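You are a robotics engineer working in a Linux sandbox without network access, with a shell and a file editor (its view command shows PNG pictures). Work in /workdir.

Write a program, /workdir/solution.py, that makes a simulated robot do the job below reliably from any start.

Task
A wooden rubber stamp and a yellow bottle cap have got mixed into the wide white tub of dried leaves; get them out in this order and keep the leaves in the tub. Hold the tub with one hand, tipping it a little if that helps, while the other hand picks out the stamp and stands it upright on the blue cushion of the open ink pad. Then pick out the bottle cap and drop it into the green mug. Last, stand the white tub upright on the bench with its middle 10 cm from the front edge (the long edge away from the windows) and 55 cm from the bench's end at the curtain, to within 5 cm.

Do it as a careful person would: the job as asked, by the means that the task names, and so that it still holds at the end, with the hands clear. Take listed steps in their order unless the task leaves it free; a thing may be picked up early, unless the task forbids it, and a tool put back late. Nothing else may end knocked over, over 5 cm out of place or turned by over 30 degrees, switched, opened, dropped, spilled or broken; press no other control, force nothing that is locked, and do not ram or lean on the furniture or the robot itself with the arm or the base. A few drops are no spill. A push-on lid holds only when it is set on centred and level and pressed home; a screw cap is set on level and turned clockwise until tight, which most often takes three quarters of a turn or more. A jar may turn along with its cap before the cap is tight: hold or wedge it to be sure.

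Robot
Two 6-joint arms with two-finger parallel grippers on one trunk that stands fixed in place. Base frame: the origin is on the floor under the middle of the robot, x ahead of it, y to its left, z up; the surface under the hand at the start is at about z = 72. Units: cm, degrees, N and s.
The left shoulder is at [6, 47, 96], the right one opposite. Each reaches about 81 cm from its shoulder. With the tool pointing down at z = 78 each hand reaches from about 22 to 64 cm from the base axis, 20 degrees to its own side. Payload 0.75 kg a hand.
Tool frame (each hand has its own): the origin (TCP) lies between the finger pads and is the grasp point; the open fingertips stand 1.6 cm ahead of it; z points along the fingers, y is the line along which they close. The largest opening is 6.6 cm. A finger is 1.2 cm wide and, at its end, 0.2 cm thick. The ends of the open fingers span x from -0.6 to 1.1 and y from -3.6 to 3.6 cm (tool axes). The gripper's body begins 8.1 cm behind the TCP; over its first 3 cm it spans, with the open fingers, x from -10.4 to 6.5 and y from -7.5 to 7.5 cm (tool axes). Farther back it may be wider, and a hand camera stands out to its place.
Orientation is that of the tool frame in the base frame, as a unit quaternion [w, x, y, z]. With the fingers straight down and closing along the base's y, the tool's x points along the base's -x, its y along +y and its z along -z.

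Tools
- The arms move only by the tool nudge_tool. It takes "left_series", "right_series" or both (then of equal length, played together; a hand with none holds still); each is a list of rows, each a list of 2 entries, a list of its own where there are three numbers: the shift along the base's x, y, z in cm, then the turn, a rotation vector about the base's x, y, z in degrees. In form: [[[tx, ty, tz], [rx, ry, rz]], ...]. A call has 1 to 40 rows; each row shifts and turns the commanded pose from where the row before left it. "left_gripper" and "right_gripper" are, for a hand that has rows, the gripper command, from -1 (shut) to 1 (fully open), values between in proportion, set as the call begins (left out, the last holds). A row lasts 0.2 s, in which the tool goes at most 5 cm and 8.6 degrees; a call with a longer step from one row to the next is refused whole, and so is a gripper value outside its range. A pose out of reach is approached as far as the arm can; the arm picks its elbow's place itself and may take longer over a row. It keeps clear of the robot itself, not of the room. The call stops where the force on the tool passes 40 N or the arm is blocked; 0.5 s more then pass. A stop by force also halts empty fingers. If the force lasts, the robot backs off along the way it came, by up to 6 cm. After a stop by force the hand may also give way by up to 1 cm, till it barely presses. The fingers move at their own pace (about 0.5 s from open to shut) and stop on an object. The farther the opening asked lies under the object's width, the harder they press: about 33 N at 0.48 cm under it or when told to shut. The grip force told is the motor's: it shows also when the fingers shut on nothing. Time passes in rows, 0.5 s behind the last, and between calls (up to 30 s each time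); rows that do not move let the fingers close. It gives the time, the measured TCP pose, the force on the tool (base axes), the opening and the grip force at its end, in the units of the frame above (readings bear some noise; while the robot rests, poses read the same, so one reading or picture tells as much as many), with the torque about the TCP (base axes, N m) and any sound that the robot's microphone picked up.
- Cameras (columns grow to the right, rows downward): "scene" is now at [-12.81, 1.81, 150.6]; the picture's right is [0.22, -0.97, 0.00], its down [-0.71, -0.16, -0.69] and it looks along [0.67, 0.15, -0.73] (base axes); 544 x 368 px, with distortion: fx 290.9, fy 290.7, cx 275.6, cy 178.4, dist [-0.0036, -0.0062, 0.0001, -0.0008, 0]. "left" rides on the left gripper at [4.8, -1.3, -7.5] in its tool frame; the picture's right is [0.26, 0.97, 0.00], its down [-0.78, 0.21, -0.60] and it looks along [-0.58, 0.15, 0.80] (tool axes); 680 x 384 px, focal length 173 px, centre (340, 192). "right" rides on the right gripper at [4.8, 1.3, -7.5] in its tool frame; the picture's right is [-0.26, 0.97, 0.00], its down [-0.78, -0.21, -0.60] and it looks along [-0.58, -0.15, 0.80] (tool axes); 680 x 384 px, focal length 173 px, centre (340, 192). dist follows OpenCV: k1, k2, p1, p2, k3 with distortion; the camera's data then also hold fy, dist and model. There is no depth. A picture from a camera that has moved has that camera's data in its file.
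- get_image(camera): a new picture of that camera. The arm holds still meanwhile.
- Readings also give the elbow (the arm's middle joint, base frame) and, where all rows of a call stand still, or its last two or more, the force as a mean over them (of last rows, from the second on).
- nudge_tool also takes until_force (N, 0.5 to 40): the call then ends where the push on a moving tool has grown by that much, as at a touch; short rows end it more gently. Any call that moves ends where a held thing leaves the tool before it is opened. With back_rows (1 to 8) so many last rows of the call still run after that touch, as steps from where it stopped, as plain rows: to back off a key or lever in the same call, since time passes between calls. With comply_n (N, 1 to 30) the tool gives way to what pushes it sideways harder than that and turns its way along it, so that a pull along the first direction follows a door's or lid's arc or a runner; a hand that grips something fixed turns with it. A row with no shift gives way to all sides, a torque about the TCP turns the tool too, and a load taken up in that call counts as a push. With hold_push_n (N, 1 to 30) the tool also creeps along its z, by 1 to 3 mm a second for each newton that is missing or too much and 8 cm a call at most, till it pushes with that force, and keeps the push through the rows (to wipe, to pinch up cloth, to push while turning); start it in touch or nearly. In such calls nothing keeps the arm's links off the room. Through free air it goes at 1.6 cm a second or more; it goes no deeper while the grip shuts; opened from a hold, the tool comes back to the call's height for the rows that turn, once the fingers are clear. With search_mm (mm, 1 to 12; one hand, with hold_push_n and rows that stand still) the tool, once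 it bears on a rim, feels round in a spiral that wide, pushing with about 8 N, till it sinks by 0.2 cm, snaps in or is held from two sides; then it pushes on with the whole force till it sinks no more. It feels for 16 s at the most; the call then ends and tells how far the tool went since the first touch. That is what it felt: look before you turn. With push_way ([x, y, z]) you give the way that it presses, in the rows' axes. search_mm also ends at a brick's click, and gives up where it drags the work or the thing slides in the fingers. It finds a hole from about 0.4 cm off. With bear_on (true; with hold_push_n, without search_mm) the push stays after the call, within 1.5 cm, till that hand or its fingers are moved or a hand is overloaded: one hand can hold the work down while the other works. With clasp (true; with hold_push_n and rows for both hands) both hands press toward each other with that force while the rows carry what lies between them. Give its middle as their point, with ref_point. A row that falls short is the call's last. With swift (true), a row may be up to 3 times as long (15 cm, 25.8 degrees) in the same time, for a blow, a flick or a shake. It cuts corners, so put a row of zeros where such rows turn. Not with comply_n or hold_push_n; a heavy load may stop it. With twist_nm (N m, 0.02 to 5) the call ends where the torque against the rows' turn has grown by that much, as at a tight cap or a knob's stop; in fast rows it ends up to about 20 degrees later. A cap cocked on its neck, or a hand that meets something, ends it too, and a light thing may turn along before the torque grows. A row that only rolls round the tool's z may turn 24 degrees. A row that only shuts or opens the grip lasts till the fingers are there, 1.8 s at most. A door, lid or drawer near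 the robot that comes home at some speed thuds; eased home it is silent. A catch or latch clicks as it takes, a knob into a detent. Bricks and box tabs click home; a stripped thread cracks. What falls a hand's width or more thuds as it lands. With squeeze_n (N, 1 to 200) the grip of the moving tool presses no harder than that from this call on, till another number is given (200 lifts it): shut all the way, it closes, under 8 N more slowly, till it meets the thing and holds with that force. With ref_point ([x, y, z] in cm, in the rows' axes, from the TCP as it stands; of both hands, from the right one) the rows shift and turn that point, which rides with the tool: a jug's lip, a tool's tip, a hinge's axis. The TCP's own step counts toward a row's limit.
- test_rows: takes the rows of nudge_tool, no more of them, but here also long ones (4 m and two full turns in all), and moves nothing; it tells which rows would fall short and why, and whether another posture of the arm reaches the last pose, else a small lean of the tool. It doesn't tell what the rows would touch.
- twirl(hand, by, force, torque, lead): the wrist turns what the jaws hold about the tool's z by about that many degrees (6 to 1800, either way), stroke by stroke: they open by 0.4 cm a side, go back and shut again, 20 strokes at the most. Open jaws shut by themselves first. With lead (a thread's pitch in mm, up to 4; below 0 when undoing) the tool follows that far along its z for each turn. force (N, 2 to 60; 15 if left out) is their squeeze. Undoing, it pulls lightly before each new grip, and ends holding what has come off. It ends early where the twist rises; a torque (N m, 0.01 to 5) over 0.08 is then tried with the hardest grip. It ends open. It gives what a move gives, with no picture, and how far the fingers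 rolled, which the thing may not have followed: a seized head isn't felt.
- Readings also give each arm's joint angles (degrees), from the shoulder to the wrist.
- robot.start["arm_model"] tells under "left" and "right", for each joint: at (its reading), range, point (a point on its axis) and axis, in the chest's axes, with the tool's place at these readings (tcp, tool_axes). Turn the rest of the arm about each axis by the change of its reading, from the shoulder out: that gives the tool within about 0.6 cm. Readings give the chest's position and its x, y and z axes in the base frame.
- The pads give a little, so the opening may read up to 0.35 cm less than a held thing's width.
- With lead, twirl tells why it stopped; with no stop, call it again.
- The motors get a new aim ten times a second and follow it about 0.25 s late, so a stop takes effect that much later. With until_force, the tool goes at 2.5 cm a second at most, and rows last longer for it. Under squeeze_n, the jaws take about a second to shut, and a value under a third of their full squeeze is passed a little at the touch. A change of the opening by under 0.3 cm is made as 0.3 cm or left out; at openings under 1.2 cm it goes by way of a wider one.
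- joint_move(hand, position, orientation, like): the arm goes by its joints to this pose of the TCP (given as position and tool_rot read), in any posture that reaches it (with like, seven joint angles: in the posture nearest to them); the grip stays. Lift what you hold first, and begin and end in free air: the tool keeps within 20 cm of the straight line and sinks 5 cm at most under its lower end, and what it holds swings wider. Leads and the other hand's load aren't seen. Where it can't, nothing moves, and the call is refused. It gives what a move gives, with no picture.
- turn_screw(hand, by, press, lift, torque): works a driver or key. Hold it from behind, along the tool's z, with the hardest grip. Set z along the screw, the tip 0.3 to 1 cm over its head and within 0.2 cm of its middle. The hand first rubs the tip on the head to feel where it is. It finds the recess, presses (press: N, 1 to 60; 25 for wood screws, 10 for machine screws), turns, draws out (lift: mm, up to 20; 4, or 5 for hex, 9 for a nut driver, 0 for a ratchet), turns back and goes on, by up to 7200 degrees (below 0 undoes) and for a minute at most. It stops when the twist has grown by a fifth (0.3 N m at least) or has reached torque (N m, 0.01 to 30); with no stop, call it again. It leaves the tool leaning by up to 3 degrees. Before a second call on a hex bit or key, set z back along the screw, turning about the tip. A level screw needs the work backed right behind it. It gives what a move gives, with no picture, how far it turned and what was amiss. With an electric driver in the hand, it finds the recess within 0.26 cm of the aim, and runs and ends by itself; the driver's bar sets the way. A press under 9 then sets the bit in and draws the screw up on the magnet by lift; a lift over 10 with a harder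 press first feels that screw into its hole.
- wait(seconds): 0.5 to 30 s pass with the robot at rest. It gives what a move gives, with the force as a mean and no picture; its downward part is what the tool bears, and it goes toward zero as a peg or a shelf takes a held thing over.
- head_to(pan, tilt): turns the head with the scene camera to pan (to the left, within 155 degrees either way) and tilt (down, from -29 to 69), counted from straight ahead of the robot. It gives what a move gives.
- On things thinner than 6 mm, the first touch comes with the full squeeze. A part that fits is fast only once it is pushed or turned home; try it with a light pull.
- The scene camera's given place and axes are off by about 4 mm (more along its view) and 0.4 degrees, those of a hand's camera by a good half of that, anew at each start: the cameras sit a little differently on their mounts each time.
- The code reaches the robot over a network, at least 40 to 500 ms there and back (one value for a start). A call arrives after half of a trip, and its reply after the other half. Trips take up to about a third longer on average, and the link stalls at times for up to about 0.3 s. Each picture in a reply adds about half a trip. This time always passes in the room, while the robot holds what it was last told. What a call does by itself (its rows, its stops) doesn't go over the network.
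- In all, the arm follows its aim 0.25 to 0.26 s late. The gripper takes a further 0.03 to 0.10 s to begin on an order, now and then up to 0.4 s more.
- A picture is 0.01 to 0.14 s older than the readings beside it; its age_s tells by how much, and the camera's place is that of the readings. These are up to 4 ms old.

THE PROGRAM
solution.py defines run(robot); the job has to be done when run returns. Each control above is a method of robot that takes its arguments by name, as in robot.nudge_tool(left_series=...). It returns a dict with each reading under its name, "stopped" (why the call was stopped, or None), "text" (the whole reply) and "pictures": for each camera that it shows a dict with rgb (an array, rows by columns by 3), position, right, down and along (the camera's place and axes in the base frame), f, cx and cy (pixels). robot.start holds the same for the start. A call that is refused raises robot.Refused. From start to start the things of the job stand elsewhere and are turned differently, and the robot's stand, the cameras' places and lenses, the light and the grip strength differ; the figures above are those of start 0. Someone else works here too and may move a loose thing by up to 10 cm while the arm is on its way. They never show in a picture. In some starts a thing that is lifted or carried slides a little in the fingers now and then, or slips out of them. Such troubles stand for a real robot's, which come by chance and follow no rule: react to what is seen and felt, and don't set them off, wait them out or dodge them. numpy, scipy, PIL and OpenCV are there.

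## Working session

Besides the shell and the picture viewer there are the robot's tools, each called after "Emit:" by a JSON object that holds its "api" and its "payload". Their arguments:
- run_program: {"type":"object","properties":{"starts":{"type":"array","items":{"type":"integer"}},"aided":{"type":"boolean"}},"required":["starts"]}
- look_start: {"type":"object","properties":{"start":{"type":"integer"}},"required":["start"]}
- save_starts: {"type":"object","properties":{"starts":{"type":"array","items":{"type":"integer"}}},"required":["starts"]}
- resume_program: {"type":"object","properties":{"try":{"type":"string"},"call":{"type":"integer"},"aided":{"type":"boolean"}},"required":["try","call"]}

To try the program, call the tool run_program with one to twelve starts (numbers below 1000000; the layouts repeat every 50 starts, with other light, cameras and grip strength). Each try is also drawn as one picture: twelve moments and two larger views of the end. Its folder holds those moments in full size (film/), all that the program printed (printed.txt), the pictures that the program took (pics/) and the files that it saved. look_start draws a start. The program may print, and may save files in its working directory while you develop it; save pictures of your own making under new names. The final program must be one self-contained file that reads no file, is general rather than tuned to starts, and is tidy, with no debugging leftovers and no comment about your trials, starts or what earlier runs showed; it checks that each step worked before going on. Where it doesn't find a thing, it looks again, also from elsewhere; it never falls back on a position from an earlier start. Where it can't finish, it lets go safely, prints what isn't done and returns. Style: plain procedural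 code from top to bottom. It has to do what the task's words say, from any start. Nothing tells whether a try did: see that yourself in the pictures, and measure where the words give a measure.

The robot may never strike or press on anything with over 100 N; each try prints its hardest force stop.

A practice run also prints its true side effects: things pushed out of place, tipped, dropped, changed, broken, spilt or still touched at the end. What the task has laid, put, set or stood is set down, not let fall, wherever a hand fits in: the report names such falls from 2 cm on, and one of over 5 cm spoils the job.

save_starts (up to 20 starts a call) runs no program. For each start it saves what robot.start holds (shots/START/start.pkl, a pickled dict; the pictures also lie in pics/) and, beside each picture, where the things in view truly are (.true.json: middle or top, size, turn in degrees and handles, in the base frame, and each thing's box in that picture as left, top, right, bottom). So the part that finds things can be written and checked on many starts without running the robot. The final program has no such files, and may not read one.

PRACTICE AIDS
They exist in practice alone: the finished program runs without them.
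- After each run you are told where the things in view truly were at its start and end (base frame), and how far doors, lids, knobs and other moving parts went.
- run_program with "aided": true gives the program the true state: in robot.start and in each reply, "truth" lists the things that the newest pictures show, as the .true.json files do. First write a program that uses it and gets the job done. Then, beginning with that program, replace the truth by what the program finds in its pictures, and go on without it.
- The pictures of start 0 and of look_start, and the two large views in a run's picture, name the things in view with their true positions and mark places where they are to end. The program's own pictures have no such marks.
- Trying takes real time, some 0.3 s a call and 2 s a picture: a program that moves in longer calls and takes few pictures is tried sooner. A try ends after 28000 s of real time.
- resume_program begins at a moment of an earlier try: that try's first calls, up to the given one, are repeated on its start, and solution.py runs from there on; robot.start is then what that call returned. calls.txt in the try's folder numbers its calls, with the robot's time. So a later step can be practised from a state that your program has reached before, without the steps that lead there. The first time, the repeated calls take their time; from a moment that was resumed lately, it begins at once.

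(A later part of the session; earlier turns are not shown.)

```bash
cd /workdir; cat > tabulate.py <<'E'
import json,glob,pickle,os
import numpy as np
for s in sorted(int(x) for x in os.listdir('shots')):
    T={}
    for f in glob.glob(f'shots/{s}/pics/*.true.json'):
        for t in json.load(open(f))['things']:
            if 'size' in t or t['name'] not in T: T[t['name']]=t
    d=pickle.load(open(f'shots/{s}/start.pkl','rb'))
    def f(n):
        t=T.get(n)
        if t is None: return n+' -'
        return f"{n[:5]} {t.get('centre',t.get('top'))} {t.get('yaw')} {t.get('tilt') or ''}"
    print(s,' | '.join(f(n) for n in ['packing bench','leaf tub','rubber stamp','lid','pad','mug']), [ (n,t) for n,t in T.items() if 'size' not in t or n not in ['packing bench','leaf tub','rubber stamp','lid','pad','mug','ink pad']])
E
python3 tabulate.py
```

```text
0 packi [63.5, -11.0, 72.0] -90.0  | leaf  [49.6, 1.1, 74.8] -90.0  | rubbe [50.6, 1.3, 76.3] -89.0  | lid [47.3, 1.0, 73.0] -90.0  | pad [42.1, 23.4, 73.4] -171.0  | mug [44.0, -31.7, 76.7] -92.0  []
1 packi [58.5, -16.0, 72.0] -90.0  | leaf  [44.6, -3.9, 74.8] -90.0  | rubbe [45.6, -3.7, 76.3] -89.0  | lid [42.3, -4.0, 73.0] -90.0  | pad [39.5, 16.0, 73.4] -143.0  | mug [43.7, -34.4, 76.7] -76.0  [('crimping iron jaw', {'name': 'crimping iron jaw', 'centre': [60.1, 0.7, 73.5], 'handles': [[60.0, -0.9, 73.5]], 'moves': 'turns', 'axis': [0.0, 0.0, 1.0], 'pivot': [63.2, -6.5, 73.5], 'now': 16.0, 'shut_open': [16.0, 0.0], 'box': [301, 150, 334, 156]})]
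2 packi [53.5, -16.0, 72.0] -90.0  | leaf  [39.6, -3.9, 74.8] -90.0  | rubbe [40.6, -3.7, 76.3] -89.0  | lid [37.3, -4.0, 73.0] -90.0  | pad [29.3, 22.4, 73.4] -36.0  | mug [37.5, -31.9, 76.7] -118.0  [('unsealed tea bag', {'name': 'unsealed tea bag', 'centre': [54.9, 16.3, 72.5], 'corners': [[58.1, 13.4, 72.5], [57.1, 20.3, 72.6], [51.7, 19.6, 72.6], [52.7, 12.7, 72.5]], 'top_z': 72.8, 'own_corners': [[57.1, 20.3, 72.6], [51.7, 19.6, 72.6], [52.7, 12.7, 72.5], [58.1, 13.4, 72.5]], 'lies_open': 1.0, 'box': [251, 83, 271, 93]}), ('crimping iron jaw', {'name': 'crimping iron jaw', 'centre': [55.1, 0.7, 73.5], 'handles': [[55.0, -0.9, 73.5]], 'moves': 'turns', 'axis': [0.0, 0.0, 1.0], 'pivot': [58.2, -6.5, 73.5], 'now': 16.0, 'shut_open': [16.0, 0.0], 'box': [285, 84, 325, 95]}), ('mini crimping iron', {'name': 'mini crimping iron', 'centre': [58.2, -1.2, 73.5], 'size': [19.2, 2.4, 2.2], 'yaw': 93.0, 'tilt': 0, 'foot_top_z': [72.3, 74.6], 'box': [269, 193, 298, 204]})]
3 packi [53.5, -11.0, 72.0] -90.0  | leaf  [39.6, 1.1, 74.8] -90.0  | rubbe [40.6, 1.3, 76.3] -89.0  | lid [37.3, 1.0, 73.0] -90.0  | pad [29.8, 13.9, 73.4] -28.0  | mug [34.5, -22.6, 76.7] -105.0  [('unsealed tea bag', {'name': 'unsealed tea bag', 'centre': [54.9, 21.3, 72.5], 'corners': [[58.1, 18.4, 72.5], [57.1, 25.3, 72.6], [51.7, 24.6, 72.6], [52.7, 17.7, 72.5]], 'top_z': 72.8, 'own_corners': [[57.1, 25.3, 72.6], [51.7, 24.6, 72.6], [52.7, 17.7, 72.5], [58.1, 18.4, 72.5]], 'lies_open': 1.0, 'box': [246, 112, 263, 123]}), ('crimping iron jaw', {'name': 'crimping iron jaw', 'centre': [55.1, 5.7, 73.5], 'handles': [[55.0, 4.1, 73.5]], 'moves': 'turns', 'axis': [0.0, 0.0, 1.0], 'pivot': [58.2, -1.5, 73.5], 'now': 16.0, 'shut_open': [16.0, 0.0], 'box': [275, 116, 309, 124]}), ('mini crimping iron', {'name':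 'mini crimping iron', 'centre': [58.2, 3.8, 73.5], 'size': [19.2, 2.4, 2.2], 'yaw': 93.0, 'tilt': 0, 'foot_top_z': [72.3, 74.6], 'box': [267, 185, 296, 196]}), ('leaf sack', {'name': 'leaf sack', 'centre': [67.7, -25.7, 90.8], 'size': [20.4, 12.8, 37.0], 'yaw': -90.0, 'tilt': 0, 'foot_top_z': [72.3, 109.3], 'box': [140, 210, 176, 240]}), ('scale lid', {'name': 'scale lid', 'centre': [65.8, -2.7, 73.9], 'handles': [[65.5, -5.5, 73.9]], 'moves': 'turns', 'axis': [1.0, -0.1, 0.0], 'pivot': [66.1, 0.3, 74.1], 'now': 180.0, 'shut_open': [0.0, 180.0], 'box': [306, 95, 322, 111]}), ('pocket scale', {'name': 'pocket scale', 'centre': [66.4, 3.3, 73.2], 'size': [6.0, 8.8, 1.7], 'yaw': -96.0, 'tilt': 0, 'foot_top_z': [72.3, 74.0], 'box': [251, 198, 268, 225]}), ('plastic plate', {'name': 'plastic plate', 'centre': [71.5, 21.0, 73.4], 'size': [26.2, 26.2, 2.0], 'yaw': -90.0, 'tilt': 0, 'foot_top_z': [72.3, 74.4], 'box': [271, 198, 365, 263]}), ('plastic spoon', {'name': 'plastic spoon', 'centre': [71.9, 17.6, 73.0], 'size': [15.2, 3.3, 1.1], 'yaw': 71.0, 'tilt': 4, 'foot_top_z': [72.0, 74.1], 'box': [281, 221, 329, 244]})]
4 packi [53.5, -11.0, 72.0] -90.0  | leaf  [39.6, 1.1, 74.8] -90.0  | rubbe [40.6, 1.3, 76.3] -89.0  | lid [37.3, 1.0, 73.0] -90.0  | pad [33.1, 16.2, 73.4] -92.0  | mug [40.5, -19.9, 76.7] -137.0  [('leaf sack', {'name': 'leaf sack', 'centre': [67.7, -25.7, 90.8], 'size': [20.4, 12.8, 37.0], 'yaw': -90.0, 'tilt': 0, 'foot_top_z': [72.3, 109.3], 'box': [136, 212, 198, 257]}), ('crimping iron jaw', {'name': 'crimping iron jaw', 'centre': [55.1, 5.7, 73.5], 'handles': [[55.0, 4.1, 73.5]], 'moves': 'turns', 'axis': [0.0, 0.0, 1.0], 'pivot': [58.2, -1.5, 73.5], 'now': 16.0, 'shut_open': [16.0, 0.0], 'box': [276, 152, 316, 162]}), ('crimping iron cord', {'name': 'crimping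 iron cord', 'centre': [60.2, -39.0, 72.9], 'corners': [[60.0, -67.5, 77.6], [58.6, -5.8, 73.5], [58.6, -5.8, 73.5], [60.0, -67.5, 77.6]], 'top_z': 77.8, 'box': [328, 145, 515, 177]}), ('mini crimping iron', {'name': 'mini crimping iron', 'centre': [58.2, 3.8, 73.5], 'size': [19.2, 2.4, 2.2], 'yaw': 93.0, 'tilt': 0, 'foot_top_z': [72.3, 74.6], 'box': [262, 189, 315, 207]}), ('scale lid', {'name': 'scale lid', 'centre': [65.8, -2.7, 73.9], 'handles': [[65.5, -5.6, 73.9]], 'moves': 'turns', 'axis': [1.0, -0.1, 0.0], 'pivot': [66.1, 0.3, 74.1], 'now': 180.0, 'shut_open': [0.0, 180.0], 'box': [311, 130, 330, 148]})]
5 packi [53.5, -11.0, 72.0] -90.0  | leaf  [39.6, 1.1, 74.8] -90.0  | rubbe [40.6, 1.3, 76.3] -89.0  | lid [37.3, 1.0, 73.0] -90.0  | pad [40.7, 23.0, 73.4] 47.0  | mug [38.4, -17.7, 76.7] -99.0  [('crimping iron jaw', {'name': 'crimping iron jaw', 'centre': [55.1, 5.7, 73.5], 'handles': [[55.0, 4.1, 73.5]], 'moves': 'turns', 'axis': [0.0, 0.0, 1.0], 'pivot': [58.2, -1.5, 73.5], 'now': 16.0, 'shut_open': [16.0, 0.0], 'box': [260, 149, 294, 159]}), ('leaf sack', {'name': 'leaf sack', 'centre': [67.7, -25.7, 90.8], 'size': [20.4, 12.8, 37.0], 'yaw': -90.0, 'tilt': 0, 'foot_top_z': [72.3, 109.3], 'box': [15, 157, 192, 233]}), ('mini crimping iron', {'name': 'mini crimping iron', 'centre': [58.2, 3.8, 73.5], 'size': [19.2, 2.4, 2.2], 'yaw': 93.0, 'tilt': 0, 'foot_top_z': [72.3, 74.6], 'box': [275, 175, 304, 185]}), ('scale lid', {'name': 'scale lid', 'centre': [65.8, -2.7, 73.9], 'handles': [[65.5, -5.6, 73.9]], 'moves': 'turns', 'axis': [1.0, -0.1, 0.0], 'pivot': [66.1, 0.3, 74.1], 'now': 180.0, 'shut_open': [0.0, 180.0], 'box': [288, 130, 304, 145]}), ('unsealed tea bag', {'name': 'unsealed tea bag', 'centre': [54.9, 21.3, 72.5], 'corners': [[58.1, 18.4, 72.5], [57.1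, 25.3, 72.6], [51.7, 24.6, 72.6], [52.7, 17.6, 72.5]], 'top_z': 72.8, 'own_corners': [[57.1, 25.3, 72.6], [51.7, 24.6, 72.6], [52.7, 17.6, 72.5], [58.1, 18.4, 72.5]], 'lies_open': 1.0, 'box': [233, 149, 249, 159]})]
6 packi [63.5, -16.0, 72.0] -90.0  | leaf  [49.6, -3.9, 74.8] -90.0  | rubbe [50.6, -3.7, 76.3] -89.0  | lid [47.3, -4.0, 73.0] -90.0  | pad [46.2, 21.1, 73.4] 135.0  | mug [49.9, -31.0, 76.7] 10.0  []
7 packi [58.5, -11.0, 72.0] -90.0  | leaf  [44.6, 1.1, 74.8] -90.0  | rubbe [45.6, 1.3, 76.3] -89.0  | lid [42.3, 1.0, 73.0] -90.0  | pad [30.2, 23.0, 73.4] -15.0  | mug [28.4, -15.6, 76.7] 76.0  [('unsealed tea bag', {'name': 'unsealed tea bag', 'centre': [59.9, 21.3, 72.5], 'corners': [[63.1, 18.4, 72.5], [62.1, 25.3, 72.6], [56.7, 24.6, 72.6], [57.7, 17.7, 72.5]], 'top_z': 72.8, 'own_corners': [[62.1, 25.3, 72.6], [56.7, 24.6, 72.6], [57.7, 17.7, 72.5], [63.1, 18.4, 72.5]], 'lies_open': 1.0, 'box': [248, 81, 266, 91]}), ('crimping iron jaw', {'name': 'crimping iron jaw', 'centre': [60.1, 5.7, 73.5], 'handles': [[60.0, 4.1, 73.5]], 'moves': 'turns', 'axis': [0.0, 0.0, 1.0], 'pivot': [63.2, -1.5, 73.5], 'now': 16.0, 'shut_open': [16.0, 0.0], 'box': [278, 84, 315, 94]}), ('mini crimping iron', {'name': 'mini crimping iron', 'centre': [63.2, 3.8, 73.5], 'size': [19.2, 2.4, 2.2], 'yaw': 93.0, 'tilt': 0, 'foot_top_z': [72.3, 74.6], 'box': [255, 190, 281, 199]}), ('leaf sack', {'name': 'leaf sack', 'centre': [72.7, -25.7, 90.8], 'size': [20.4, 12.8, 37.0], 'yaw': -90.0, 'tilt': 0, 'foot_top_z': [72.3, 109.3], 'box': [92, 210, 172, 266]})]
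8 packi [58.5, -11.0, 72.0] -90.0  | leaf  [44.6, 1.1, 74.8] -90.0  | rubbe [45.6, 1.3, 76.3] -89.0  | lid [42.3, 1.0, 73.0] -90.0  | pad [36.7, 26.8, 73.4] -158.0  | mug [48.3, -14.1, 76.7] 89.0  [('crimping iron jaw', {'name': 'crimping iron jaw', 'centre': [60.1, 5.7, 73.5], 'handles': [[60.0, 4.1, 73.5]], 'moves': 'turns', 'axis': [0.0, 0.0, 1.0], 'pivot': [63.2, -1.5, 73.5], 'now': 16.0, 'shut_open': [16.0, 0.0], 'box': [316, 93, 360, 99]}), ('mini crimping iron', {'name': 'mini crimping iron', 'centre': [63.2, 3.8, 73.5], 'size': [19.2, 2.4, 2.2], 'yaw': 93.0, 'tilt': 0, 'foot_top_z': [72.3, 74.6], 'box': [248, 203, 304, 214]}), ('unsealed tea bag', {'name': 'unsealed tea bag', 'centre': [59.9, 21.3, 72.5], 'corners': [[63.1, 18.4, 72.5], [62.1, 25.3, 72.6], [56.7, 24.6, 72.6], [57.7, 17.7, 72.5]], 'top_z': 72.8, 'own_corners': [[62.1, 25.3, 72.6], [56.7, 24.6, 72.6], [57.7, 17.7, 72.5], [63.1, 18.4, 72.5]], 'lies_open': 1.0, 'box': [282, 80, 304, 94]}), ('leaf sack', {'name': 'leaf sack', 'centre': [72.7, -25.7, 90.8], 'size': [20.4, 12.8, 37.0], 'yaw': -90.0, 'tilt': 0, 'foot_top_z': [72.3, 109.3], 'box': [58, 203, 193, 285]})]
9 packi [58.5, -16.0, 72.0] -90.0  | leaf  [44.6, -3.9, 74.8] -90.0  | rubbe [45.6, -3.7, 76.3] -89.0  | lid [42.3, -4.0, 73.0] -90.0  | pad [33.1, 21.3, 73.4] -167.0  | mug [47.7, -20.4, 76.7] 34.0  [('unsealed tea bag', {'name': 'unsealed tea bag', 'centre': [59.9, 16.3, 72.5], 'corners': [[63.1, 13.4, 72.5], [62.1, 20.3, 72.6], [56.7, 19.6, 72.6], [57.7, 12.7, 72.5]], 'top_z': 72.8, 'own_corners': [[62.1, 20.3, 72.6], [56.7, 19.6, 72.6], [57.7, 12.7, 72.5], [63.1, 13.4, 72.5]], 'lies_open': 1.0, 'box': [242, 189, 258, 198]}), ('crimping iron jaw', {'name': 'crimping iron jaw', 'centre': [60.1, 0.7, 73.5], 'handles': [[60.0, -0.9, 73.5]],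 'moves': 'turns', 'axis': [0.0, 0.0, 1.0], 'pivot': [63.2, -6.5, 73.5], 'now': 16.0, 'shut_open': [16.0, 0.0], 'box': [269, 187, 300, 197]}), ('leaf sack', {'name': 'leaf sack', 'centre': [72.7, -30.7, 90.8], 'size': [20.4, 12.8, 37.0], 'yaw': -90.0, 'tilt': 0, 'foot_top_z': [72.3, 109.3], 'box': [143, 209, 196, 253]}), ('mini crimping iron', {'name': 'mini crimping iron', 'centre': [63.2, -1.2, 73.5], 'size': [19.2, 2.4, 2.2], 'yaw': 93.0, 'tilt': 0, 'foot_top_z': [72.3, 74.6], 'box': [262, 194, 302, 207]})]
10 packi [53.5, -16.0, 72.0] -90.0  | leaf  [39.6, -3.9, 74.8] -90.0  | rubbe [40.6, -3.7, 76.3] -89.0  | lid [37.3, -4.0, 73.0] -90.0  | pad [23.3, 12.0, 73.4] -63.0  | mug [24.5, -19.5, 76.7] -96.0  [('unsealed tea bag', {'name': 'unsealed tea bag', 'centre': [54.9, 16.3, 72.5], 'corners': [[58.1, 13.4, 72.5], [57.1, 20.3, 72.6], [51.7, 19.6, 72.6], [52.7, 12.6, 72.5]], 'top_z': 72.8, 'own_corners': [[57.1, 20.3, 72.6], [51.7, 19.6, 72.6], [52.7, 12.6, 72.5], [58.1, 13.4, 72.5]], 'lies_open': 1.0, 'box': [226, 155, 243, 166]}), ('crimping iron jaw', {'name': 'crimping iron jaw', 'centre': [55.1, 0.7, 73.5], 'handles': [[55.0, -0.9, 73.5]], 'moves': 'turns', 'axis': [0.0, 0.0, 1.0], 'pivot': [58.2, -6.5, 73.5], 'now': 16.0, 'shut_open': [16.0, 0.0], 'box': [256, 151, 289, 164]}), ('mini crimping iron', {'name': 'mini crimping iron', 'centre': [58.2, -1.2, 73.5], 'size': [19.2, 2.4, 2.2], 'yaw': 93.0, 'tilt': 0, 'foot_top_z': [72.3, 74.6], 'box': [261, 186, 307, 197]})]
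11 packi [53.5, -6.0, 72.0] -90.0  | leaf  [39.6, 6.1, 74.8] -90.0  | rubbe [40.6, 6.3, 76.3] -89.0  | lid [37.3, 6.0, 73.0] -90.0  | pad [40.7, 38.6, 73.4] 79.0  | mug [44.4, -16.9, 76.7] -14.0  [('leaf sack', {'name': 'leaf sack', 'centre': [67.7, -20.7, 90.8], 'size': [20.4, 12.8, 37.0], 'yaw': -90.0, 'tilt': 0, 'foot_top_z': [72.3, 109.3], 'box': [142, 217, 176, 243]}), ('crimping iron jaw', {'name': 'crimping iron jaw', 'centre': [55.1, 10.7, 73.5], 'handles': [[55.0, 9.1, 73.5]], 'moves': 'turns', 'axis': [0.0, 0.0, 1.0], 'pivot': [58.2, 3.5, 73.5], 'now': 16.0, 'shut_open': [16.0, 0.0], 'box': [280, 132, 319, 140]}), ('mini crimping iron', {'name': 'mini crimping iron', 'centre': [58.2, 8.8, 73.5], 'size': [19.2, 2.4, 2.2], 'yaw': 93.0, 'tilt': 0, 'foot_top_z': [72.3, 74.6], 'box': [269, 184, 291, 193]}), ('scale lid', {'name': 'scale lid', 'centre': [65.8, 2.3, 73.9], 'handles': [[65.5, -0.5, 73.9]], 'moves': 'turns', 'axis': [1.0, -0.1, 0.0], 'pivot': [66.1, 5.3, 74.1], 'now': 180.0, 'shut_open': [0.0, 180.0], 'box': [314, 110, 334, 129]}), ('unsealed tea bag', {'name': 'unsealed tea bag', 'centre': [54.9, 26.3, 72.5], 'corners': [[58.1, 23.4, 72.5], [57.1, 30.3, 72.6], [51.7, 29.6, 72.6], [52.7, 22.7, 72.5]], 'top_z': 72.8, 'own_corners': [[57.1, 30.3, 72.6], [51.7, 29.6, 72.6], [52.7, 22.7, 72.5], [58.1, 23.4, 72.5]], 'lies_open': 1.0, 'box': [249, 125, 268, 136]})]
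12 packi [58.5, -11.0, 72.0] -90.0  | leaf  [44.6, 1.1, 74.8] -90.0  | rubbe [45.6, 1.3, 76.3] -89.0  | lid [42.3, 1.0, 73.0] -90.0  | pad [34.8, 22.1, 73.4] 34.0  | mug [49.3, -14.6, 76.7] -31.0  [('crimping iron jaw', {'name': 'crimping iron jaw', 'centre': [60.1, 5.7, 73.5], 'handles': [[60.0, 4.1, 73.5]], 'moves': 'turns', 'axis': [0.0, 0.0, 1.0], 'pivot': [63.2, -1.5, 73.5], 'now': 16.0, 'shut_open': [16.0, 0.0], 'box': [308, 101, 342, 106]}), ('mini crimping iron', {'name': 'mini crimping iron', 'centre': [63.2, 3.8, 73.5], 'size': [19.2, 2.4, 2.2], 'yaw': 93.0, 'tilt': 0, 'foot_top_z': [72.3, 74.6], 'box': [251, 199, 315, 218]}), ('leaf sack', {'name': 'leaf sack', 'centre': [72.7, -25.7, 90.8], 'size': [20.4, 12.8, 37.0], 'yaw': -90.0, 'tilt': 0, 'foot_top_z': [72.3, 109.3], 'box': [95, 198, 200, 265]}), ('unsealed tea bag', {'name': 'unsealed tea bag', 'centre': [59.9, 21.3, 72.5], 'corners': [[63.1, 18.4, 72.5], [62.1, 25.3, 72.6], [56.7, 24.6, 72.6], [57.7, 17.6, 72.5]], 'top_z': 72.8, 'own_corners': [[62.1, 25.3, 72.6], [56.7, 24.6, 72.6], [57.7, 17.6, 72.5], [63.1, 18.4, 72.5]], 'lies_open': 1.0, 'box': [282, 92, 298, 103]})]
13 packi [53.5, -6.0, 72.0] -90.0  | leaf  [39.6, 6.1, 74.8] -90.0  | rubbe [40.6, 6.3, 76.3] -89.0  | lid [37.3, 6.0, 73.0] -90.0  | pad [39.3, 39.1, 73.4] 148.0  | mug [38.0, -24.0, 76.7] 167.0  [('crimping iron jaw', {'name': 'crimping iron jaw', 'centre': [55.1, 10.7, 73.5], 'handles': [[55.0, 9.1, 73.5]], 'moves': 'turns', 'axis': [0.0, 0.0, 1.0], 'pivot': [58.2, 3.5, 73.5], 'now': 16.0, 'shut_open': [16.0, 0.0], 'box': [271, 91, 315, 101]}), ('mini crimping iron', {'name': 'mini crimping iron', 'centre': [58.2, 8.8, 73.5], 'size': [19.2, 2.4, 2.2], 'yaw': 93.0, 'tilt': 0, 'foot_top_z': [72.3, 74.6], 'box': [263, 187, 318, 207]}),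 ('leaf sack', {'name': 'leaf sack', 'centre': [67.7, -20.7, 90.8], 'size': [20.4, 12.8, 37.0], 'yaw': -90.0, 'tilt': 0, 'foot_top_z': [72.3, 109.3], 'box': [96, 221, 185, 281]}), ('scale lid', {'name': 'scale lid', 'centre': [65.8, 2.3, 73.9], 'handles': [[65.5, -0.6, 73.9]], 'moves': 'turns', 'axis': [1.0, -0.1, 0.0], 'pivot': [66.1, 5.3, 74.1], 'now': 180.0, 'shut_open': [0.0, 180.0], 'box': [311, 66, 328, 87]}), ('pocket scale', {'name': 'pocket scale', 'centre': [66.4, 8.3, 73.2], 'size': [6.0, 8.8, 1.7], 'yaw': -96.0, 'tilt': 0, 'foot_top_z': [72.3, 74.0], 'box': [272, 201, 295, 227]})]
14 packi [53.5, -6.0, 72.0] -90.0  | leaf  [39.6, 6.1, 74.8] -90.0  | rubbe [40.6, 6.3, 76.3] -89.0  | lid [37.3, 6.0, 73.0] -90.0  | pad [30.7, 21.1, 73.4] 16.0  | mug [26.3, -9.5, 76.7] 142.0  [('crimping iron jaw', {'name': 'crimping iron jaw', 'centre': [55.1, 10.7, 73.5], 'handles': [[55.0, 9.1, 73.5]], 'moves': 'turns', 'axis': [0.0, 0.0, 1.0], 'pivot': [58.2, 3.5, 73.5], 'now': 16.0, 'shut_open': [16.0, 0.0], 'box': [300, 76, 345, 83]}), ('unsealed tea bag', {'name': 'unsealed tea bag', 'centre': [54.9, 26.3, 72.5], 'corners': [[58.1, 23.4, 72.5], [57.1, 30.3, 72.6], [51.7, 29.6, 72.6], [52.7, 22.6, 72.5]], 'top_z': 72.8, 'own_corners': [[57.1, 30.3, 72.6], [51.7, 29.6, 72.6], [52.7, 22.6, 72.5], [58.1, 23.4, 72.5]], 'lies_open': 1.0, 'box': [265, 62, 287, 77]})]
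< truncated lines 16-24 >
...'handles': [[65.0, -0.9, 73.5]], 'moves': 'turns', 'axis': [0.0, 0.0, 1.0], 'pivot': [68.2, -6.5, 73.5], 'now': 16.0, 'shut_open': [16.0, 0.0], 'box': [314, 113, 346, 118]})]
24 packi [58.5, -11.0, 72.0] -90.0  | leaf  [44.6, 1.1, 74.8] -90.0  | rubbe [45.6, 1.3, 76.3] -89.0  | lid [42.3, 1.0, 73.0] -90.0  | pad [38.2, 20.4, 73.4] 64.0  | mug [42.6, -24.1, 76.7] 120.0  [('crimping iron jaw', {'name': 'crimping iron jaw', 'centre': [60.1, 5.7, 73.5], 'handles': [[60.0, 4.1, 73.5]], 'moves': 'turns', 'axis': [0.0, 0.0, 1.0], 'pivot': [63.2, -1.5, 73.5], 'now': 16.0, 'shut_open': [16.0, 0.0], 'box': [304, 122, 339, 127]}), ('leaf sack', {'name': 'leaf sack', 'centre': [72.7, -25.7, 90.8], 'size': [20.4, 12.8, 37.0], 'yaw': -90.0, 'tilt': 0, 'foot_top_z': [72.3, 109.3], 'box': [123, 206, 200, 258]}), ('mini crimping iron', {'name': 'mini crimping iron', 'centre': [63.2, 3.8, 73.5], 'size': [19.2, 2.4, 2.2], 'yaw': 93.0, 'tilt': 0, 'foot_top_z': [72.3, 74.6], 'box': [259, 196, 306, 210]})]
25 packi [58.5, -6.0, 72.0] -90.0  | leaf  [44.6, 6.1, 74.8] -90.0  | rubbe [45.6, 6.3, 76.3] -89.0  | lid [42.3, 6.0, 73.0] -90.0  | pad [50.8, 35.8, 73.4] 96.0  | mug [45.7, -11.4, 76.7] 54.0  [('crimping iron jaw', {'name': 'crimping iron jaw', 'centre': [60.1, 10.7, 73.5], 'handles': [[60.0, 9.1, 73.5]], 'moves': 'turns', 'axis': [0.0, 0.0, 1.0], 'pivot': [63.2, 3.5, 73.5], 'now': 16.0, 'shut_open': [16.0, 0.0], 'box': [304, 107, 344, 113]}), ('unsealed tea bag', {'name': 'unsealed tea bag', 'centre': [59.9, 26.3, 72.5], 'corners': [[63.1, 23.4, 72.5], [62.1, 30.3, 72.6], [56.7, 29.6, 72.6], [57.7, 22.7, 72.5]], 'top_z': 72.8, 'own_corners': [[62.1, 30.3, 72.6], [56.7, 29.6, 72.6], [57.7, 22.7, 72.5], [63.1, 23.4, 72.5]], 'lies_open': 1.0, 'box': [274, 95, 293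, 108]}), ('mini crimping iron', {'name': 'mini crimping iron', 'centre': [63.2, 8.8, 73.5], 'size': [19.2, 2.4, 2.2], 'yaw': 93.0, 'tilt': 0, 'foot_top_z': [72.3, 74.6], 'box': [264, 189, 312, 200]}), ('leaf sack', {'name': 'leaf sack', 'centre': [72.7, -20.7, 90.8], 'size': [20.4, 12.8, 37.0], 'yaw': -90.0, 'tilt': 0, 'foot_top_z': [72.3, 109.3], 'box': [119, 214, 194, 267]})]
26 packi [58.5, -16.0, 72.0] -90.0  | leaf  [44.6, -3.9, 74.8] -90.0  | rubbe [45.6, -3.7, 76.3] -89.0  | lid [42.3, -4.0, 73.0] -90.0  | pad [43.4, 15.6, 73.4] 165.0  | mug [42.8, -25.3, 76.7] 57.0  [('unsealed tea bag', {'name': 'unsealed tea bag', 'centre': [59.9, 16.3, 72.5], 'corners': [[63.1, 13.4, 72.5], [62.1, 20.3, 72.6], [56.7, 19.6, 72.6], [57.7, 12.7, 72.5]], 'top_z': 72.8, 'own_corners': [[62.1, 20.3, 72.6], [56.7, 19.6, 72.6], [57.7, 12.7, 72.5], [63.1, 13.4, 72.5]], 'lies_open': 1.0, 'box': [264, 193, 280, 203]}), ('crimping iron jaw', {'name': 'crimping iron jaw', 'centre': [60.1, 0.7, 73.5], 'handles': [[60.0, -0.9, 73.5]], 'moves': 'turns', 'axis': [0.0, 0.0, 1.0], 'pivot': [63.2, -6.5, 73.5], 'now': 16.0, 'shut_open': [16.0, 0.0], 'box': [293, 197, 327, 205]}), ('mini crimping iron', {'name': 'mini crimping iron', 'centre': [63.2, -1.2, 73.5], 'size': [19.2, 2.4, 2.2], 'yaw': 93.0, 'tilt': 0, 'foot_top_z': [72.3, 74.6], 'box': [255, 211, 301, 225]})]
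27 packi [58.5, -11.0, 72.0] -90.0  | leaf  [44.6, 1.1, 74.8] -90.0  | rubbe [45.6, 1.3, 76.3] -89.0  | lid [42.3, 1.0, 73.0] -90.0  | pad [29.6, 22.5, 73.4] -110.0  | mug [33.3, -15.3, 76.7] -15.0  [('unsealed tea bag', {'name': 'unsealed tea bag', 'centre': [59.9, 21.3, 72.5], 'corners': [[63.1, 18.4, 72.5], [62.1, 25.3, 72.6], [56.7, 24.6, 72.6], [57.7, 17.7, 72.5]], 'top_z': 72.8, 'own_corners': [[62.1, 25.3, 72.6], [56.7, 24.6, 72.6], [57.7, 17.7, 72.5], [63.1, 18.4, 72.5]], 'lies_open': 1.0, 'box': [285, 125, 303, 136]}), ('crimping iron jaw', {'name': 'crimping iron jaw', 'centre': [60.1, 5.7, 73.5], 'handles': [[60.0, 4.1, 73.5]], 'moves': 'turns', 'axis': [0.0, 0.0, 1.0], 'pivot': [63.2, -1.5, 73.5], 'now': 16.0, 'shut_open': [16.0, 0.0], 'box': [312, 134, 347, 140]}), ('mini crimping iron', {'name': 'mini crimping iron', 'centre': [63.2, 3.8, 73.5], 'size': [19.2, 2.4, 2.2], 'yaw': 93.0, 'tilt': 0, 'foot_top_z': [72.3, 74.6], 'box': [257, 194, 295, 207]}), ('leaf sack', {'name': 'leaf sack', 'centre': [72.7, -25.7, 90.8], 'size': [20.4, 12.8, 37.0], 'yaw': -90.0, 'tilt': 0, 'foot_top_z': [72.3, 109.3], 'box': [119, 206, 178, 252]})]
28 packi [58.5, -16.0, 72.0] -90.0  | leaf  [44.6, -3.9, 74.8] -90.0  | rubbe [45.6, -3.7, 76.3] -89.0  | lid [42.3, -4.0, 73.0] -90.0  | pad [40.8, 19.9, 73.4] 87.0  | mug [33.3, -28.4, 76.7] -97.0  [('leaf sack', {'name': 'leaf sack', 'centre': [72.7, -30.7, 90.8], 'size': [20.4, 12.8, 37.0], 'yaw': -90.0, 'tilt': 0, 'foot_top_z': [72.3, 109.3], 'box': [92, 205, 187, 266]}), ('crimping iron jaw', {'name': 'crimping iron jaw', 'centre': [60.1, 0.7, 73.5], 'handles': [[60.0, -0.9, 73.5]], 'moves': 'turns', 'axis': [0.0, 0.0, 1.0], 'pivot': [63.2, -6.5, 73.5], 'now': 16.0, 'shut_open': [16.0, 0.0], 'box': [269, 159, 298, 169]}), ('mini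 crimping iron', {'name': 'mini crimping iron', 'centre': [63.2, -1.2, 73.5], 'size': [19.2, 2.4, 2.2], 'yaw': 93.0, 'tilt': 0, 'foot_top_z': [72.3, 74.6], 'box': [245, 203, 303, 218]})]
29 packi [53.5, -6.0, 72.0] -90.0  | leaf  [39.6, 6.1, 74.8] -90.0  | rubbe [40.6, 6.3, 76.3] -89.0  | lid [37.3, 6.0, 73.0] -90.0  | pad [28.6, 21.7, 73.4] -34.0  | mug [41.9, -25.4, 76.7] -146.0  [('leaf sack', {'name': 'leaf sack', 'centre': [67.7, -20.7, 90.8], 'size': [20.4, 12.8, 37.0], 'yaw': -90.0, 'tilt': 0, 'foot_top_z': [72.3, 109.3], 'box': [85, 184, 213, 264]}), ('crimping iron jaw', {'name': 'crimping iron jaw', 'centre': [55.1, 10.7, 73.5], 'handles': [[55.0, 9.1, 73.5]], 'moves': 'turns', 'axis': [0.0, 0.0, 1.0], 'pivot': [58.2, 3.5, 73.5], 'now': 16.0, 'shut_open': [16.0, 0.0], 'box': [298, 138, 333, 144]}), ('mini crimping iron', {'name': 'mini crimping iron', 'centre': [58.2, 8.8, 73.5], 'size': [19.2, 2.4, 2.2], 'yaw': 93.0, 'tilt': 0, 'foot_top_z': [72.3, 74.6], 'box': [259, 177, 316, 191]}), ('crimping iron cord', {'name': 'crimping iron cord', 'centre': [60.2, -34.0, 72.9], 'corners': [[60.0, -62.5, 77.6], [58.6, -0.8, 73.5], [58.6, -0.8, 73.5], [60.0, -62.5, 77.6]], 'top_z': 77.8, 'box': [344, 142, 518, 183]}), ('scale lid', {'name': 'scale lid', 'centre': [65.8, 2.3, 73.9], 'handles': [[65.5, -0.6, 73.9]], 'moves': 'turns', 'axis': [1.0, -0.1, 0.0], 'pivot': [66.1, 5.3, 74.1], 'now': 180.0, 'shut_open': [0.0, 180.0], 'box': [331, 119, 349, 137]})]
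30 packi [58.5, -6.0, 72.0] -90.0  | leaf  [44.6, 6.1, 74.8] -90.0  | rubbe [45.6, 6.3, 76.3] -89.0  | lid [42.3, 6.0, 73.0] -90.0  | pad [49.4, 33.2, 73.4] 154.0  | mug [47.4, -21.3, 76.7] -29.0  [('crimping iron jaw', {'name': 'crimping iron jaw', 'centre': [60.1, 10.7, 73.5], 'handles': [[60.0, 9.1, 73.5]], 'moves': 'turns', 'axis': [0.0, 0.0, 1.0], 'pivot': [63.2, 3.5, 73.5], 'now': 16.0, 'shut_open': [16.0, 0.0], 'box': [293, 171, 324, 176]}), ('unsealed tea bag', {'name': 'unsealed tea bag', 'centre': [59.9, 26.3, 72.5], 'corners': [[63.1, 23.4, 72.5], [62.1, 30.3, 72.6], [56.7, 29.6, 72.6], [57.7, 22.7, 72.5]], 'top_z': 72.8, 'own_corners': [[62.1, 30.3, 72.6], [56.7, 29.6, 72.6], [57.7, 22.7, 72.5], [63.1, 23.4, 72.5]], 'lies_open': 1.0, 'box': [269, 163, 284, 172]}), ('mini crimping iron', {'name': 'mini crimping iron', 'centre': [63.2, 8.8, 73.5], 'size': [19.2, 2.4, 2.2], 'yaw': 93.0, 'tilt': 0, 'foot_top_z': [72.3, 74.6], 'box': [262, 194, 306, 206]})]
31 packi [63.5, -16.0, 72.0] -90.0  | leaf  [49.6, -3.9, 74.8] -90.0  | rubbe [50.6, -3.7, 76.3] -89.0  | lid [47.3, -4.0, 73.0] -90.0  | pad [50.8, 17.0, 73.4] 168.0  | mug [51.4, -30.0, 76.7] -15.0  [('crimping iron jaw', {'name': 'crimping iron jaw', 'centre': [65.1, 0.7, 73.5], 'handles': [[65.0, -0.9, 73.5]], 'moves': 'turns', 'axis': [0.0, 0.0, 1.0], 'pivot': [68.2, -6.5, 73.5], 'now': 16.0, 'shut_open': [16.0, 0.0], 'box': [275, 142, 312, 153]}), ('unsealed tea bag', {'name': 'unsealed tea bag', 'centre': [64.9, 16.3, 72.5], 'corners': [[68.1, 13.4, 72.5], [67.1, 20.3, 72.6], [61.7, 19.6, 72.6], [62.7, 12.7, 72.5]], 'top_z': 72.8, 'own_corners': [[67.1, 20.3, 72.6], [61.7, 19.6, 72.6], [62.7, 12.7, 72.5], [68.1, 13.4, 72.5]], 'lies_open': 1.0, 'box': [251, 142, 260, 152]}), ('mini crimping iron', {'name':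 'mini crimping iron', 'centre': [68.2, -1.2, 73.5], 'size': [19.2, 2.4, 2.2], 'yaw': 93.0, 'tilt': 0, 'foot_top_z': [72.3, 74.6], 'box': [249, 214, 318, 232]})]
32 packi [58.5, -11.0, 72.0] -90.0  | leaf  [44.6, 1.1, 74.8] -90.0  | rubbe [45.6, 1.3, 76.3] -89.0  | lid [42.3, 1.0, 73.0] -90.0  | pad [40.6, 18.9, 73.4] -122.0  | mug [34.4, -20.5, 76.7] -48.0  [('crimping iron jaw', {'name': 'crimping iron jaw', 'centre': [60.1, 5.7, 73.5], 'handles': [[60.0, 4.1, 73.5]], 'moves': 'turns', 'axis': [0.0, 0.0, 1.0], 'pivot': [63.2, -1.5, 73.5], 'now': 16.0, 'shut_open': [16.0, 0.0], 'box': [284, 76, 325, 85]}), ('leaf sack', {'name': 'leaf sack', 'centre': [72.7, -25.7, 90.8], 'size': [20.4, 12.8, 37.0], 'yaw': -90.0, 'tilt': 0, 'foot_top_z': [72.3, 109.3], 'box': [107, 205, 196, 265]}), ('unsealed tea bag', {'name': 'unsealed tea bag', 'centre': [59.9, 21.3, 72.5], 'corners': [[63.1, 18.4, 72.5], [62.1, 25.3, 72.6], [56.7, 24.6, 72.6], [57.7, 17.6, 72.5]], 'top_z': 72.8, 'own_corners': [[62.1, 25.3, 72.6], [56.7, 24.6, 72.6], [57.7, 17.6, 72.5], [63.1, 18.4, 72.5]], 'lies_open': 1.0, 'box': [249, 71, 271, 83]}), ('mini crimping iron', {'name': 'mini crimping iron', 'centre': [63.2, 3.8, 73.5], 'size': [19.2, 2.4, 2.2], 'yaw': 93.0, 'tilt': 0, 'foot_top_z': [72.3, 74.6], 'box': [253, 209, 302, 222]})]
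33 packi [58.5, -6.0, 72.0] -90.0  | leaf  [44.6, 6.1, 74.8] -90.0  | rubbe [45.6, 6.3, 76.3] -89.0  | lid [42.3, 6.0, 73.0] -90.0  | pad [32.6, 17.6, 73.4] 6.0  | mug [41.1, -8.3, 76.7] 11.0  [('leaf sack', {'name': 'leaf sack', 'centre': [72.7, -20.7, 90.8], 'size': [20.4, 12.8, 37.0], 'yaw': -90.0, 'tilt': 0, 'foot_top_z': [72.3, 109.3], 'box': [135, 194, 212, 247]})]
34 packi [58.5, -11.0, 72.0] -90.0  | leaf  [44.6, 1.1, 74.8] -90.0  | rubbe [45.6, 1.3, 76.3] -89.0  | lid [42.3, 1.0, 73.0] -90.0  | pad [33.7, 30.6, 73.4] -54.0  | mug [43.9, -29.9, 76.7] -170.0  [('leaf sack', {'name': 'leaf sack', 'centre': [72.7, -25.7, 90.8], 'size': [20.4, 12.8, 37.0], 'yaw': -90.0, 'tilt': 0, 'foot_top_z': [72.3, 109.3], 'box': [159, 214, 202, 252]}), ('crimping iron jaw', {'name': 'crimping iron jaw', 'centre': [60.1, 5.7, 73.5], 'handles': [[60.0, 4.1, 73.5]], 'moves': 'turns', 'axis': [0.0, 0.0, 1.0], 'pivot': [63.2, -1.5, 73.5], 'now': 16.0, 'shut_open': [16.0, 0.0], 'box': [245, 158, 276, 170]}), ('mini crimping iron', {'name': 'mini crimping iron', 'centre': [63.2, 3.8, 73.5], 'size': [19.2, 2.4, 2.2], 'yaw': 93.0, 'tilt': 0, 'foot_top_z': [72.3, 74.6], 'box': [268, 195, 300, 204]}), ('unsealed tea bag', {'name': 'unsealed tea bag', 'centre': [59.9, 21.3, 72.5], 'corners': [[63.1, 18.4, 72.5], [62.1, 25.3, 72.6], [56.7, 24.6, 72.6], [57.7, 17.6, 72.5]], 'top_z': 72.8, 'own_corners': [[62.1, 25.3, 72.6], [56.7, 24.6, 72.6], [57.7, 17.6, 72.5], [63.1, 18.4, 72.5]], 'lies_open': 1.0, 'box': [217, 161, 233, 172]}), ('crimping iron cord', {'name': 'crimping iron cord', 'centre': [65.2, -39.0, 72.9], 'corners': [[65.0, -67.5, 77.6], [63.6, -5.8, 73.5], [63.6, -5.8, 73.5], [65.0, -67.5, 77.6]], 'top_z': 77.8, 'box': [286, 140, 422, 168]})]
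35 packi [58.5, -11.0, 72.0] -90.0  | leaf  [44.6, 1.1, 74.8] -90.0  | rubbe [45.6, 1.3, 76.3] -89.0  | lid [42.3, 1.0, 73.0] -90.0  | pad [42.8, 27.9, 73.4] 112.0  | mug [42.4, -17.3, 76.7] 101.0  [('crimping iron jaw', {'name': 'crimping iron jaw', 'centre': [60.1, 5.7, 73.5], 'handles': [[60.0, 4.1, 73.5]], 'moves': 'turns', 'axis': [0.0, 0.0, 1.0], 'pivot': [63.2, -1.5, 73.5], 'now': 16.0, 'shut_open': [16.0, 0.0], 'box': [257, 170, 284, 179]}), ('unsealed tea bag', {'name': 'unsealed tea bag', 'centre': [59.9, 21.3, 72.5], 'corners': [[63.1, 18.4, 72.5], [62.1, 25.3, 72.6], [56.7, 24.6, 72.6], [57.7, 17.7, 72.5]], 'top_z': 72.8, 'own_corners': [[62.1, 25.3, 72.6], [56.7, 24.6, 72.6], [57.7, 17.7, 72.5], [63.1, 18.4, 72.5]], 'lies_open': 1.0, 'box': [230, 171, 243, 179]}), ('mini crimping iron', {'name': 'mini crimping iron', 'centre': [63.2, 3.8, 73.5], 'size': [19.2, 2.4, 2.2], 'yaw': 93.0, 'tilt': 0, 'foot_top_z': [72.3, 74.6], 'box': [247, 203, 310, 216]}), ('leaf sack', {'name': 'leaf sack', 'centre': [72.7, -25.7, 90.8], 'size': [20.4, 12.8, 37.0], 'yaw': -90.0, 'tilt': 0, 'foot_top_z': [72.3, 109.3], 'box': [111, 204, 191, 257]})]
36 packi [58.5, -11.0, 72.0] -90.0  | leaf  [44.6, 1.1, 74.8] -90.0  | rubbe [45.6, 1.3, 76.3] -89.0  | lid [42.3, 1.0, 73.0] -90.0  | pad [33.2, 23.4, 73.4] 24.0  | mug [29.6, -24.9, 76.7] 159.0  [('crimping iron jaw', {'name': 'crimping iron jaw', 'centre': [60.1, 5.7, 73.5], 'handles': [[60.0, 4.1, 73.5]], 'moves': 'turns', 'axis': [0.0, 0.0, 1.0], 'pivot': [63.2, -1.5, 73.5], 'now': 16.0, 'shut_open': [16.0, 0.0], 'box': [280, 88, 317, 97]}), ('unsealed tea bag', {'name': 'unsealed tea bag', 'centre': [59.9, 21.3, 72.5], 'corners': [[63.1, 18.4, 72.5], [62.1, 25.3, 72.6], [56.7, 24.6, 72.6], [57.7, 17.6, 72.5]], 'top_z': 72.8, 'own_corners':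 [[62.1, 25.3, 72.6], [56.7, 24.6, 72.6], [57.7, 17.6, 72.5], [63.1, 18.4, 72.5]], 'lies_open': 1.0, 'box': [249, 84, 267, 95]}), ('mini crimping iron', {'name': 'mini crimping iron', 'centre': [63.2, 3.8, 73.5], 'size': [19.2, 2.4, 2.2], 'yaw': 93.0, 'tilt': 0, 'foot_top_z': [72.3, 74.6], 'box': [254, 211, 322, 222]})]
37 packi [63.5, -11.0, 72.0] -90.0  | leaf  [49.6, 1.1, 74.8] -90.0  | rubbe [50.6, 1.3, 76.3] -89.0  | lid [47.3, 1.0, 73.0] -90.0  | pad [43.5, 17.4, 73.4] 102.0  | mug [44.4, -23.4, 76.7] 74.0  []
38 packi [58.5, -16.0, 72.0] -90.0  | leaf  [44.6, -3.9, 74.8] -90.0  | rubbe [45.6, -3.7, 76.3] -89.0  | lid [42.3, -4.0, 73.0] -90.0  | pad [42.0, 26.5, 73.4] 172.0  | mug [44.0, -21.4, 76.7] -164.0  [('leaf sack', {'name': 'leaf sack', 'centre': [72.7, -30.7, 90.8], 'size': [20.4, 12.8, 37.0], 'yaw': -90.0, 'tilt': 0, 'foot_top_z': [72.3, 109.3], 'box': [132, 208, 194, 256]})]
39 packi [58.5, -11.0, 72.0] -90.0  | leaf  [44.6, 1.1, 74.8] -90.0  | rubbe [45.6, 1.3, 76.3] -89.0  | lid [42.3, 1.0, 73.0] -90.0  | pad [31.8, 16.5, 73.4] -33.0  | mug [38.1, -19.8, 76.7] 39.0  [('crimping iron jaw', {'name': 'crimping iron jaw', 'centre': [60.1, 5.7, 73.5], 'handles': [[60.0, 4.1, 73.5]], 'moves': 'turns', 'axis': [0.0, 0.0, 1.0], 'pivot': [63.2, -1.5, 73.5], 'now': 16.0, 'shut_open': [16.0, 0.0], 'box': [290, 174, 326, 181]})]
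```

```bash
cd /workdir; cat > tabulate.py <<'E'
import json,glob,pickle,os
import numpy as np
def truth(s):
    T={}
    for f in glob.glob(f'shots/{s}/pics/*.true.json'):
        for t in json.load(open(f))['things']:
            if 'size' in t or t['name'] not in T: T[t['name']]=t
    return T
if __name__=='__main__':
  for s in sorted(int(x) for x in os.listdir('shots')):
    T=truth(s)
    d=pickle.load(open(f'shots/{s}/start.pkl','rb'))
    tub=np.array(T['leaf tub']['centre'][:2])
    def f(n):
        t=T.get(n)
        if t is None: return n+' -'
        p=np.array(t.get('centre',t.get('top'))[:2])-tub
        return f"{n[:3]} {p[0]:.1f},{p[1]:.1f} y{t.get('yaw'):.0f}"
    print(s,tub,' | '.join(f(n) for n in ['rubber stamp','lid','pad','mug']))
E
python3 tabulate.py
python3 - <<'E'
from PIL import Image
ims=[Image.open(f'/workdir/shots/{s}/pics/000_scene.png') for s in range(1,10)]
W,H=ims[0].size
o=Image.new('RGB',(W*3,H*3))
for i,im in enumerate(ims): o.paste(im,((i%3)*W,(i//3)*H))
o.save('/tmp/m.png')
E
```

```text
0 [49.6  1.1] rub 1.0,0.2 y-89 | lid -2.3,-0.1 y-90 | pad -7.5,22.3 y-171 | mug -5.6,-32.8 y-92
1 [44.6 -3.9] rub 1.0,0.2 y-89 | lid -2.3,-0.1 y-90 | pad -5.1,19.9 y-143 | mug -0.9,-30.5 y-76
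2 [39.6 -3.9] rub 1.0,0.2 y-89 | lid -2.3,-0.1 y-90 | pad -10.3,26.3 y-36 | mug -2.1,-28.0 y-118
3 [39.6  1.1] rub 1.0,0.2 y-89 | lid -2.3,-0.1 y-90 | pad -9.8,12.8 y-28 | mug -5.1,-23.7 y-105
4 [39.6  1.1] rub 1.0,0.2 y-89 | lid -2.3,-0.1 y-90 | pad -6.5,15.1 y-92 | mug 0.9,-21.0 y-137
5 [39.6  1.1] rub 1.0,0.2 y-89 | lid -2.3,-0.1 y-90 | pad 1.1,21.9 y47 | mug -1.2,-18.8 y-99
6 [49.6 -3.9] rub 1.0,0.2 y-89 | lid -2.3,-0.1 y-90 | pad -3.4,25.0 y135 | mug 0.3,-27.1 y10
7 [44.6  1.1] rub 1.0,0.2 y-89 | lid -2.3,-0.1 y-90 | pad -14.4,21.9 y-15 | mug -16.2,-16.7 y76
8 [44.6  1.1] rub 1.0,0.2 y-89 | lid -2.3,-0.1 y-90 | pad -7.9,25.7 y-158 | mug 3.7,-15.2 y89
9 [44.6 -3.9] rub 1.0,0.2 y-89 | lid -2.3,-0.1 y-90 | pad -11.5,25.2 y-167 | mug 3.1,-16.5 y34
10 [39.6 -3.9] rub 1.0,0.2 y-89 | lid -2.3,-0.1 y-90 | pad -16.3,15.9 y-63 | mug -15.1,-15.6 y-96
11 [39.6  6.1] rub 1.0,0.2 y-89 | lid -2.3,-0.1 y-90 | pad 1.1,32.5 y79 | mug 4.8,-23.0 y-14
12 [44.6  1.1] rub 1.0,0.2 y-89 | lid -2.3,-0.1 y-90 | pad -9.8,21.0 y34 | mug 4.7,-15.7 y-31
13 [39.6  6.1] rub 1.0,0.2 y-89 | lid -2.3,-0.1 y-90 | pad -0.3,33.0 y148 | mug -1.6,-30.1 y167
14 [39.6  6.1] rub 1.0,0.2 y-89 | lid -2.3,-0.1 y-90 | pad -8.9,15.0 y16 | mug -13.3,-15.6 y142
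15 [49.6  6.1] rub 1.0,0.2 y-89 | lid -2.3,-0.1 y-90 | pad -1.4,28.6 y141 | mug -6.8,-23.4 y94
16 [44.6 -3.9] rub 1.0,0.2 y-89 | lid -2.3,-0.1 y-90 | pad -6.0,23.5 y140 | mug -3.3,-17.6 y65
17 [39.6 -3.9] rub 1.0,0.2 y-89 | lid -2.3,-0.1 y-90 | pad -0.5,22.4 y29 | mug 3.0,-23.9 y-24
18 [39.6  6.1] rub 1.0,0.2 y-89 | lid -2.3,-0.1 y-90 | pad -6.4,22.9 y83 | mug 2.0,-23.0 y70
19 [44.6 -3.9] rub 1.0,0.2 y-89 | lid -2.3,-0.1 y-90 | pad -5.7,22.5 y-29 | mug -9.1,-17.3 y-33
20 [44.6  6.1] rub 1.0,0.2 y-89 | lid -2.3,-0.1 y-90 | pad 2.8,30.7 y8 | mug -9.6,-19.8 y139
21 [49.6  6.1] rub 1.0,0.2 y-89 | lid -2.3,-0.1 y-90 | pad -15.4,22.4 y-49 | mug 4.2,-27.5 y-179
22 [39.6  1.1] rub 1.0,0.2 y-89 | lid -2.3,-0.1 y-90 | pad -14.9,20.9 y-14 | mug -1.4,-23.0 y-9
23 [49.6 -3.9] rub 1.0,0.2 y-89 | lid - | pad -6.7,27.0 y-106 | mug -9.5,-23.0 y-127
24 [44.6  1.1] rub 1.0,0.2 y-89 | lid -2.3,-0.1 y-90 | pad -6.4,19.3 y64 | mug -2.0,-25.2 y120
25 [44.6  6.1] rub 1.0,0.2 y-89 | lid -2.3,-0.1 y-90 | pad 6.2,29.7 y96 | mug 1.1,-17.5 y54
26 [44.6 -3.9] rub 1.0,0.2 y-89 | lid -2.3,-0.1 y-90 | pad -1.2,19.5 y165 | mug -1.8,-21.4 y57
27 [44.6  1.1] rub 1.0,0.2 y-89 | lid -2.3,-0.1 y-90 | pad -15.0,21.4 y-110 | mug -11.3,-16.4 y-15
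28 [44.6 -3.9] rub 1.0,0.2 y-89 | lid -2.3,-0.1 y-90 | pad -3.8,23.8 y87 | mug -11.3,-24.5 y-97
29 [39.6  6.1] rub 1.0,0.2 y-89 | lid -2.3,-0.1 y-90 | pad -11.0,15.6 y-34 | mug 2.3,-31.5 y-146
30 [44.6  6.1] rub 1.0,0.2 y-89 | lid -2.3,-0.1 y-90 | pad 4.8,27.1 y154 | mug 2.8,-27.4 y-29
31 [49.6 -3.9] rub 1.0,0.2 y-89 | lid -2.3,-0.1 y-90 | pad 1.2,20.9 y168 | mug 1.8,-26.1 y-15
32 [44.6  1.1] rub 1.0,0.2 y-89 | lid -2.3,-0.1 y-90 | pad -4.0,17.8 y-122 | mug -10.2,-21.6 y-48
33 [44.6  6.1] rub 1.0,0.2 y-89 | lid -2.3,-0.1 y-90 | pad -12.0,11.5 y6 | mug -3.5,-14.4 y11
34 [44.6  1.1] rub 1.0,0.2 y-89 | lid -2.3,-0.1 y-90 | pad -10.9,29.5 y-54 | mug -0.7,-31.0 y-170
35 [44.6  1.1] rub 1.0,0.2 y-89 | lid -2.3,-0.1 y-90 | pad -1.8,26.8 y112 | mug -2.2,-18.4 y101
36 [44.6  1.1] rub 1.0,0.2 y-89 | lid -2.3,-0.1 y-90 | pad -11.4,22.3 y24 | mug -15.0,-26.0 y159
37 [49.6  1.1] rub 1.0,0.2 y-89 | lid -2.3,-0.1 y-90 | pad -6.1,16.3 y102 | mug -5.2,-24.5 y74
38 [44.6 -3.9] rub 1.0,0.2 y-89 | lid -2.3,-0.1 y-90 | pad -2.6,30.4 y172 | mug -0.6,-17.5 y-164
39 [44.6  1.1] rub 1.0,0.2 y-89 | lid -2.3,-0.1 y-90 | pad -12.8,15.4 y-33 | mug -6.5,-20.9 y39
```

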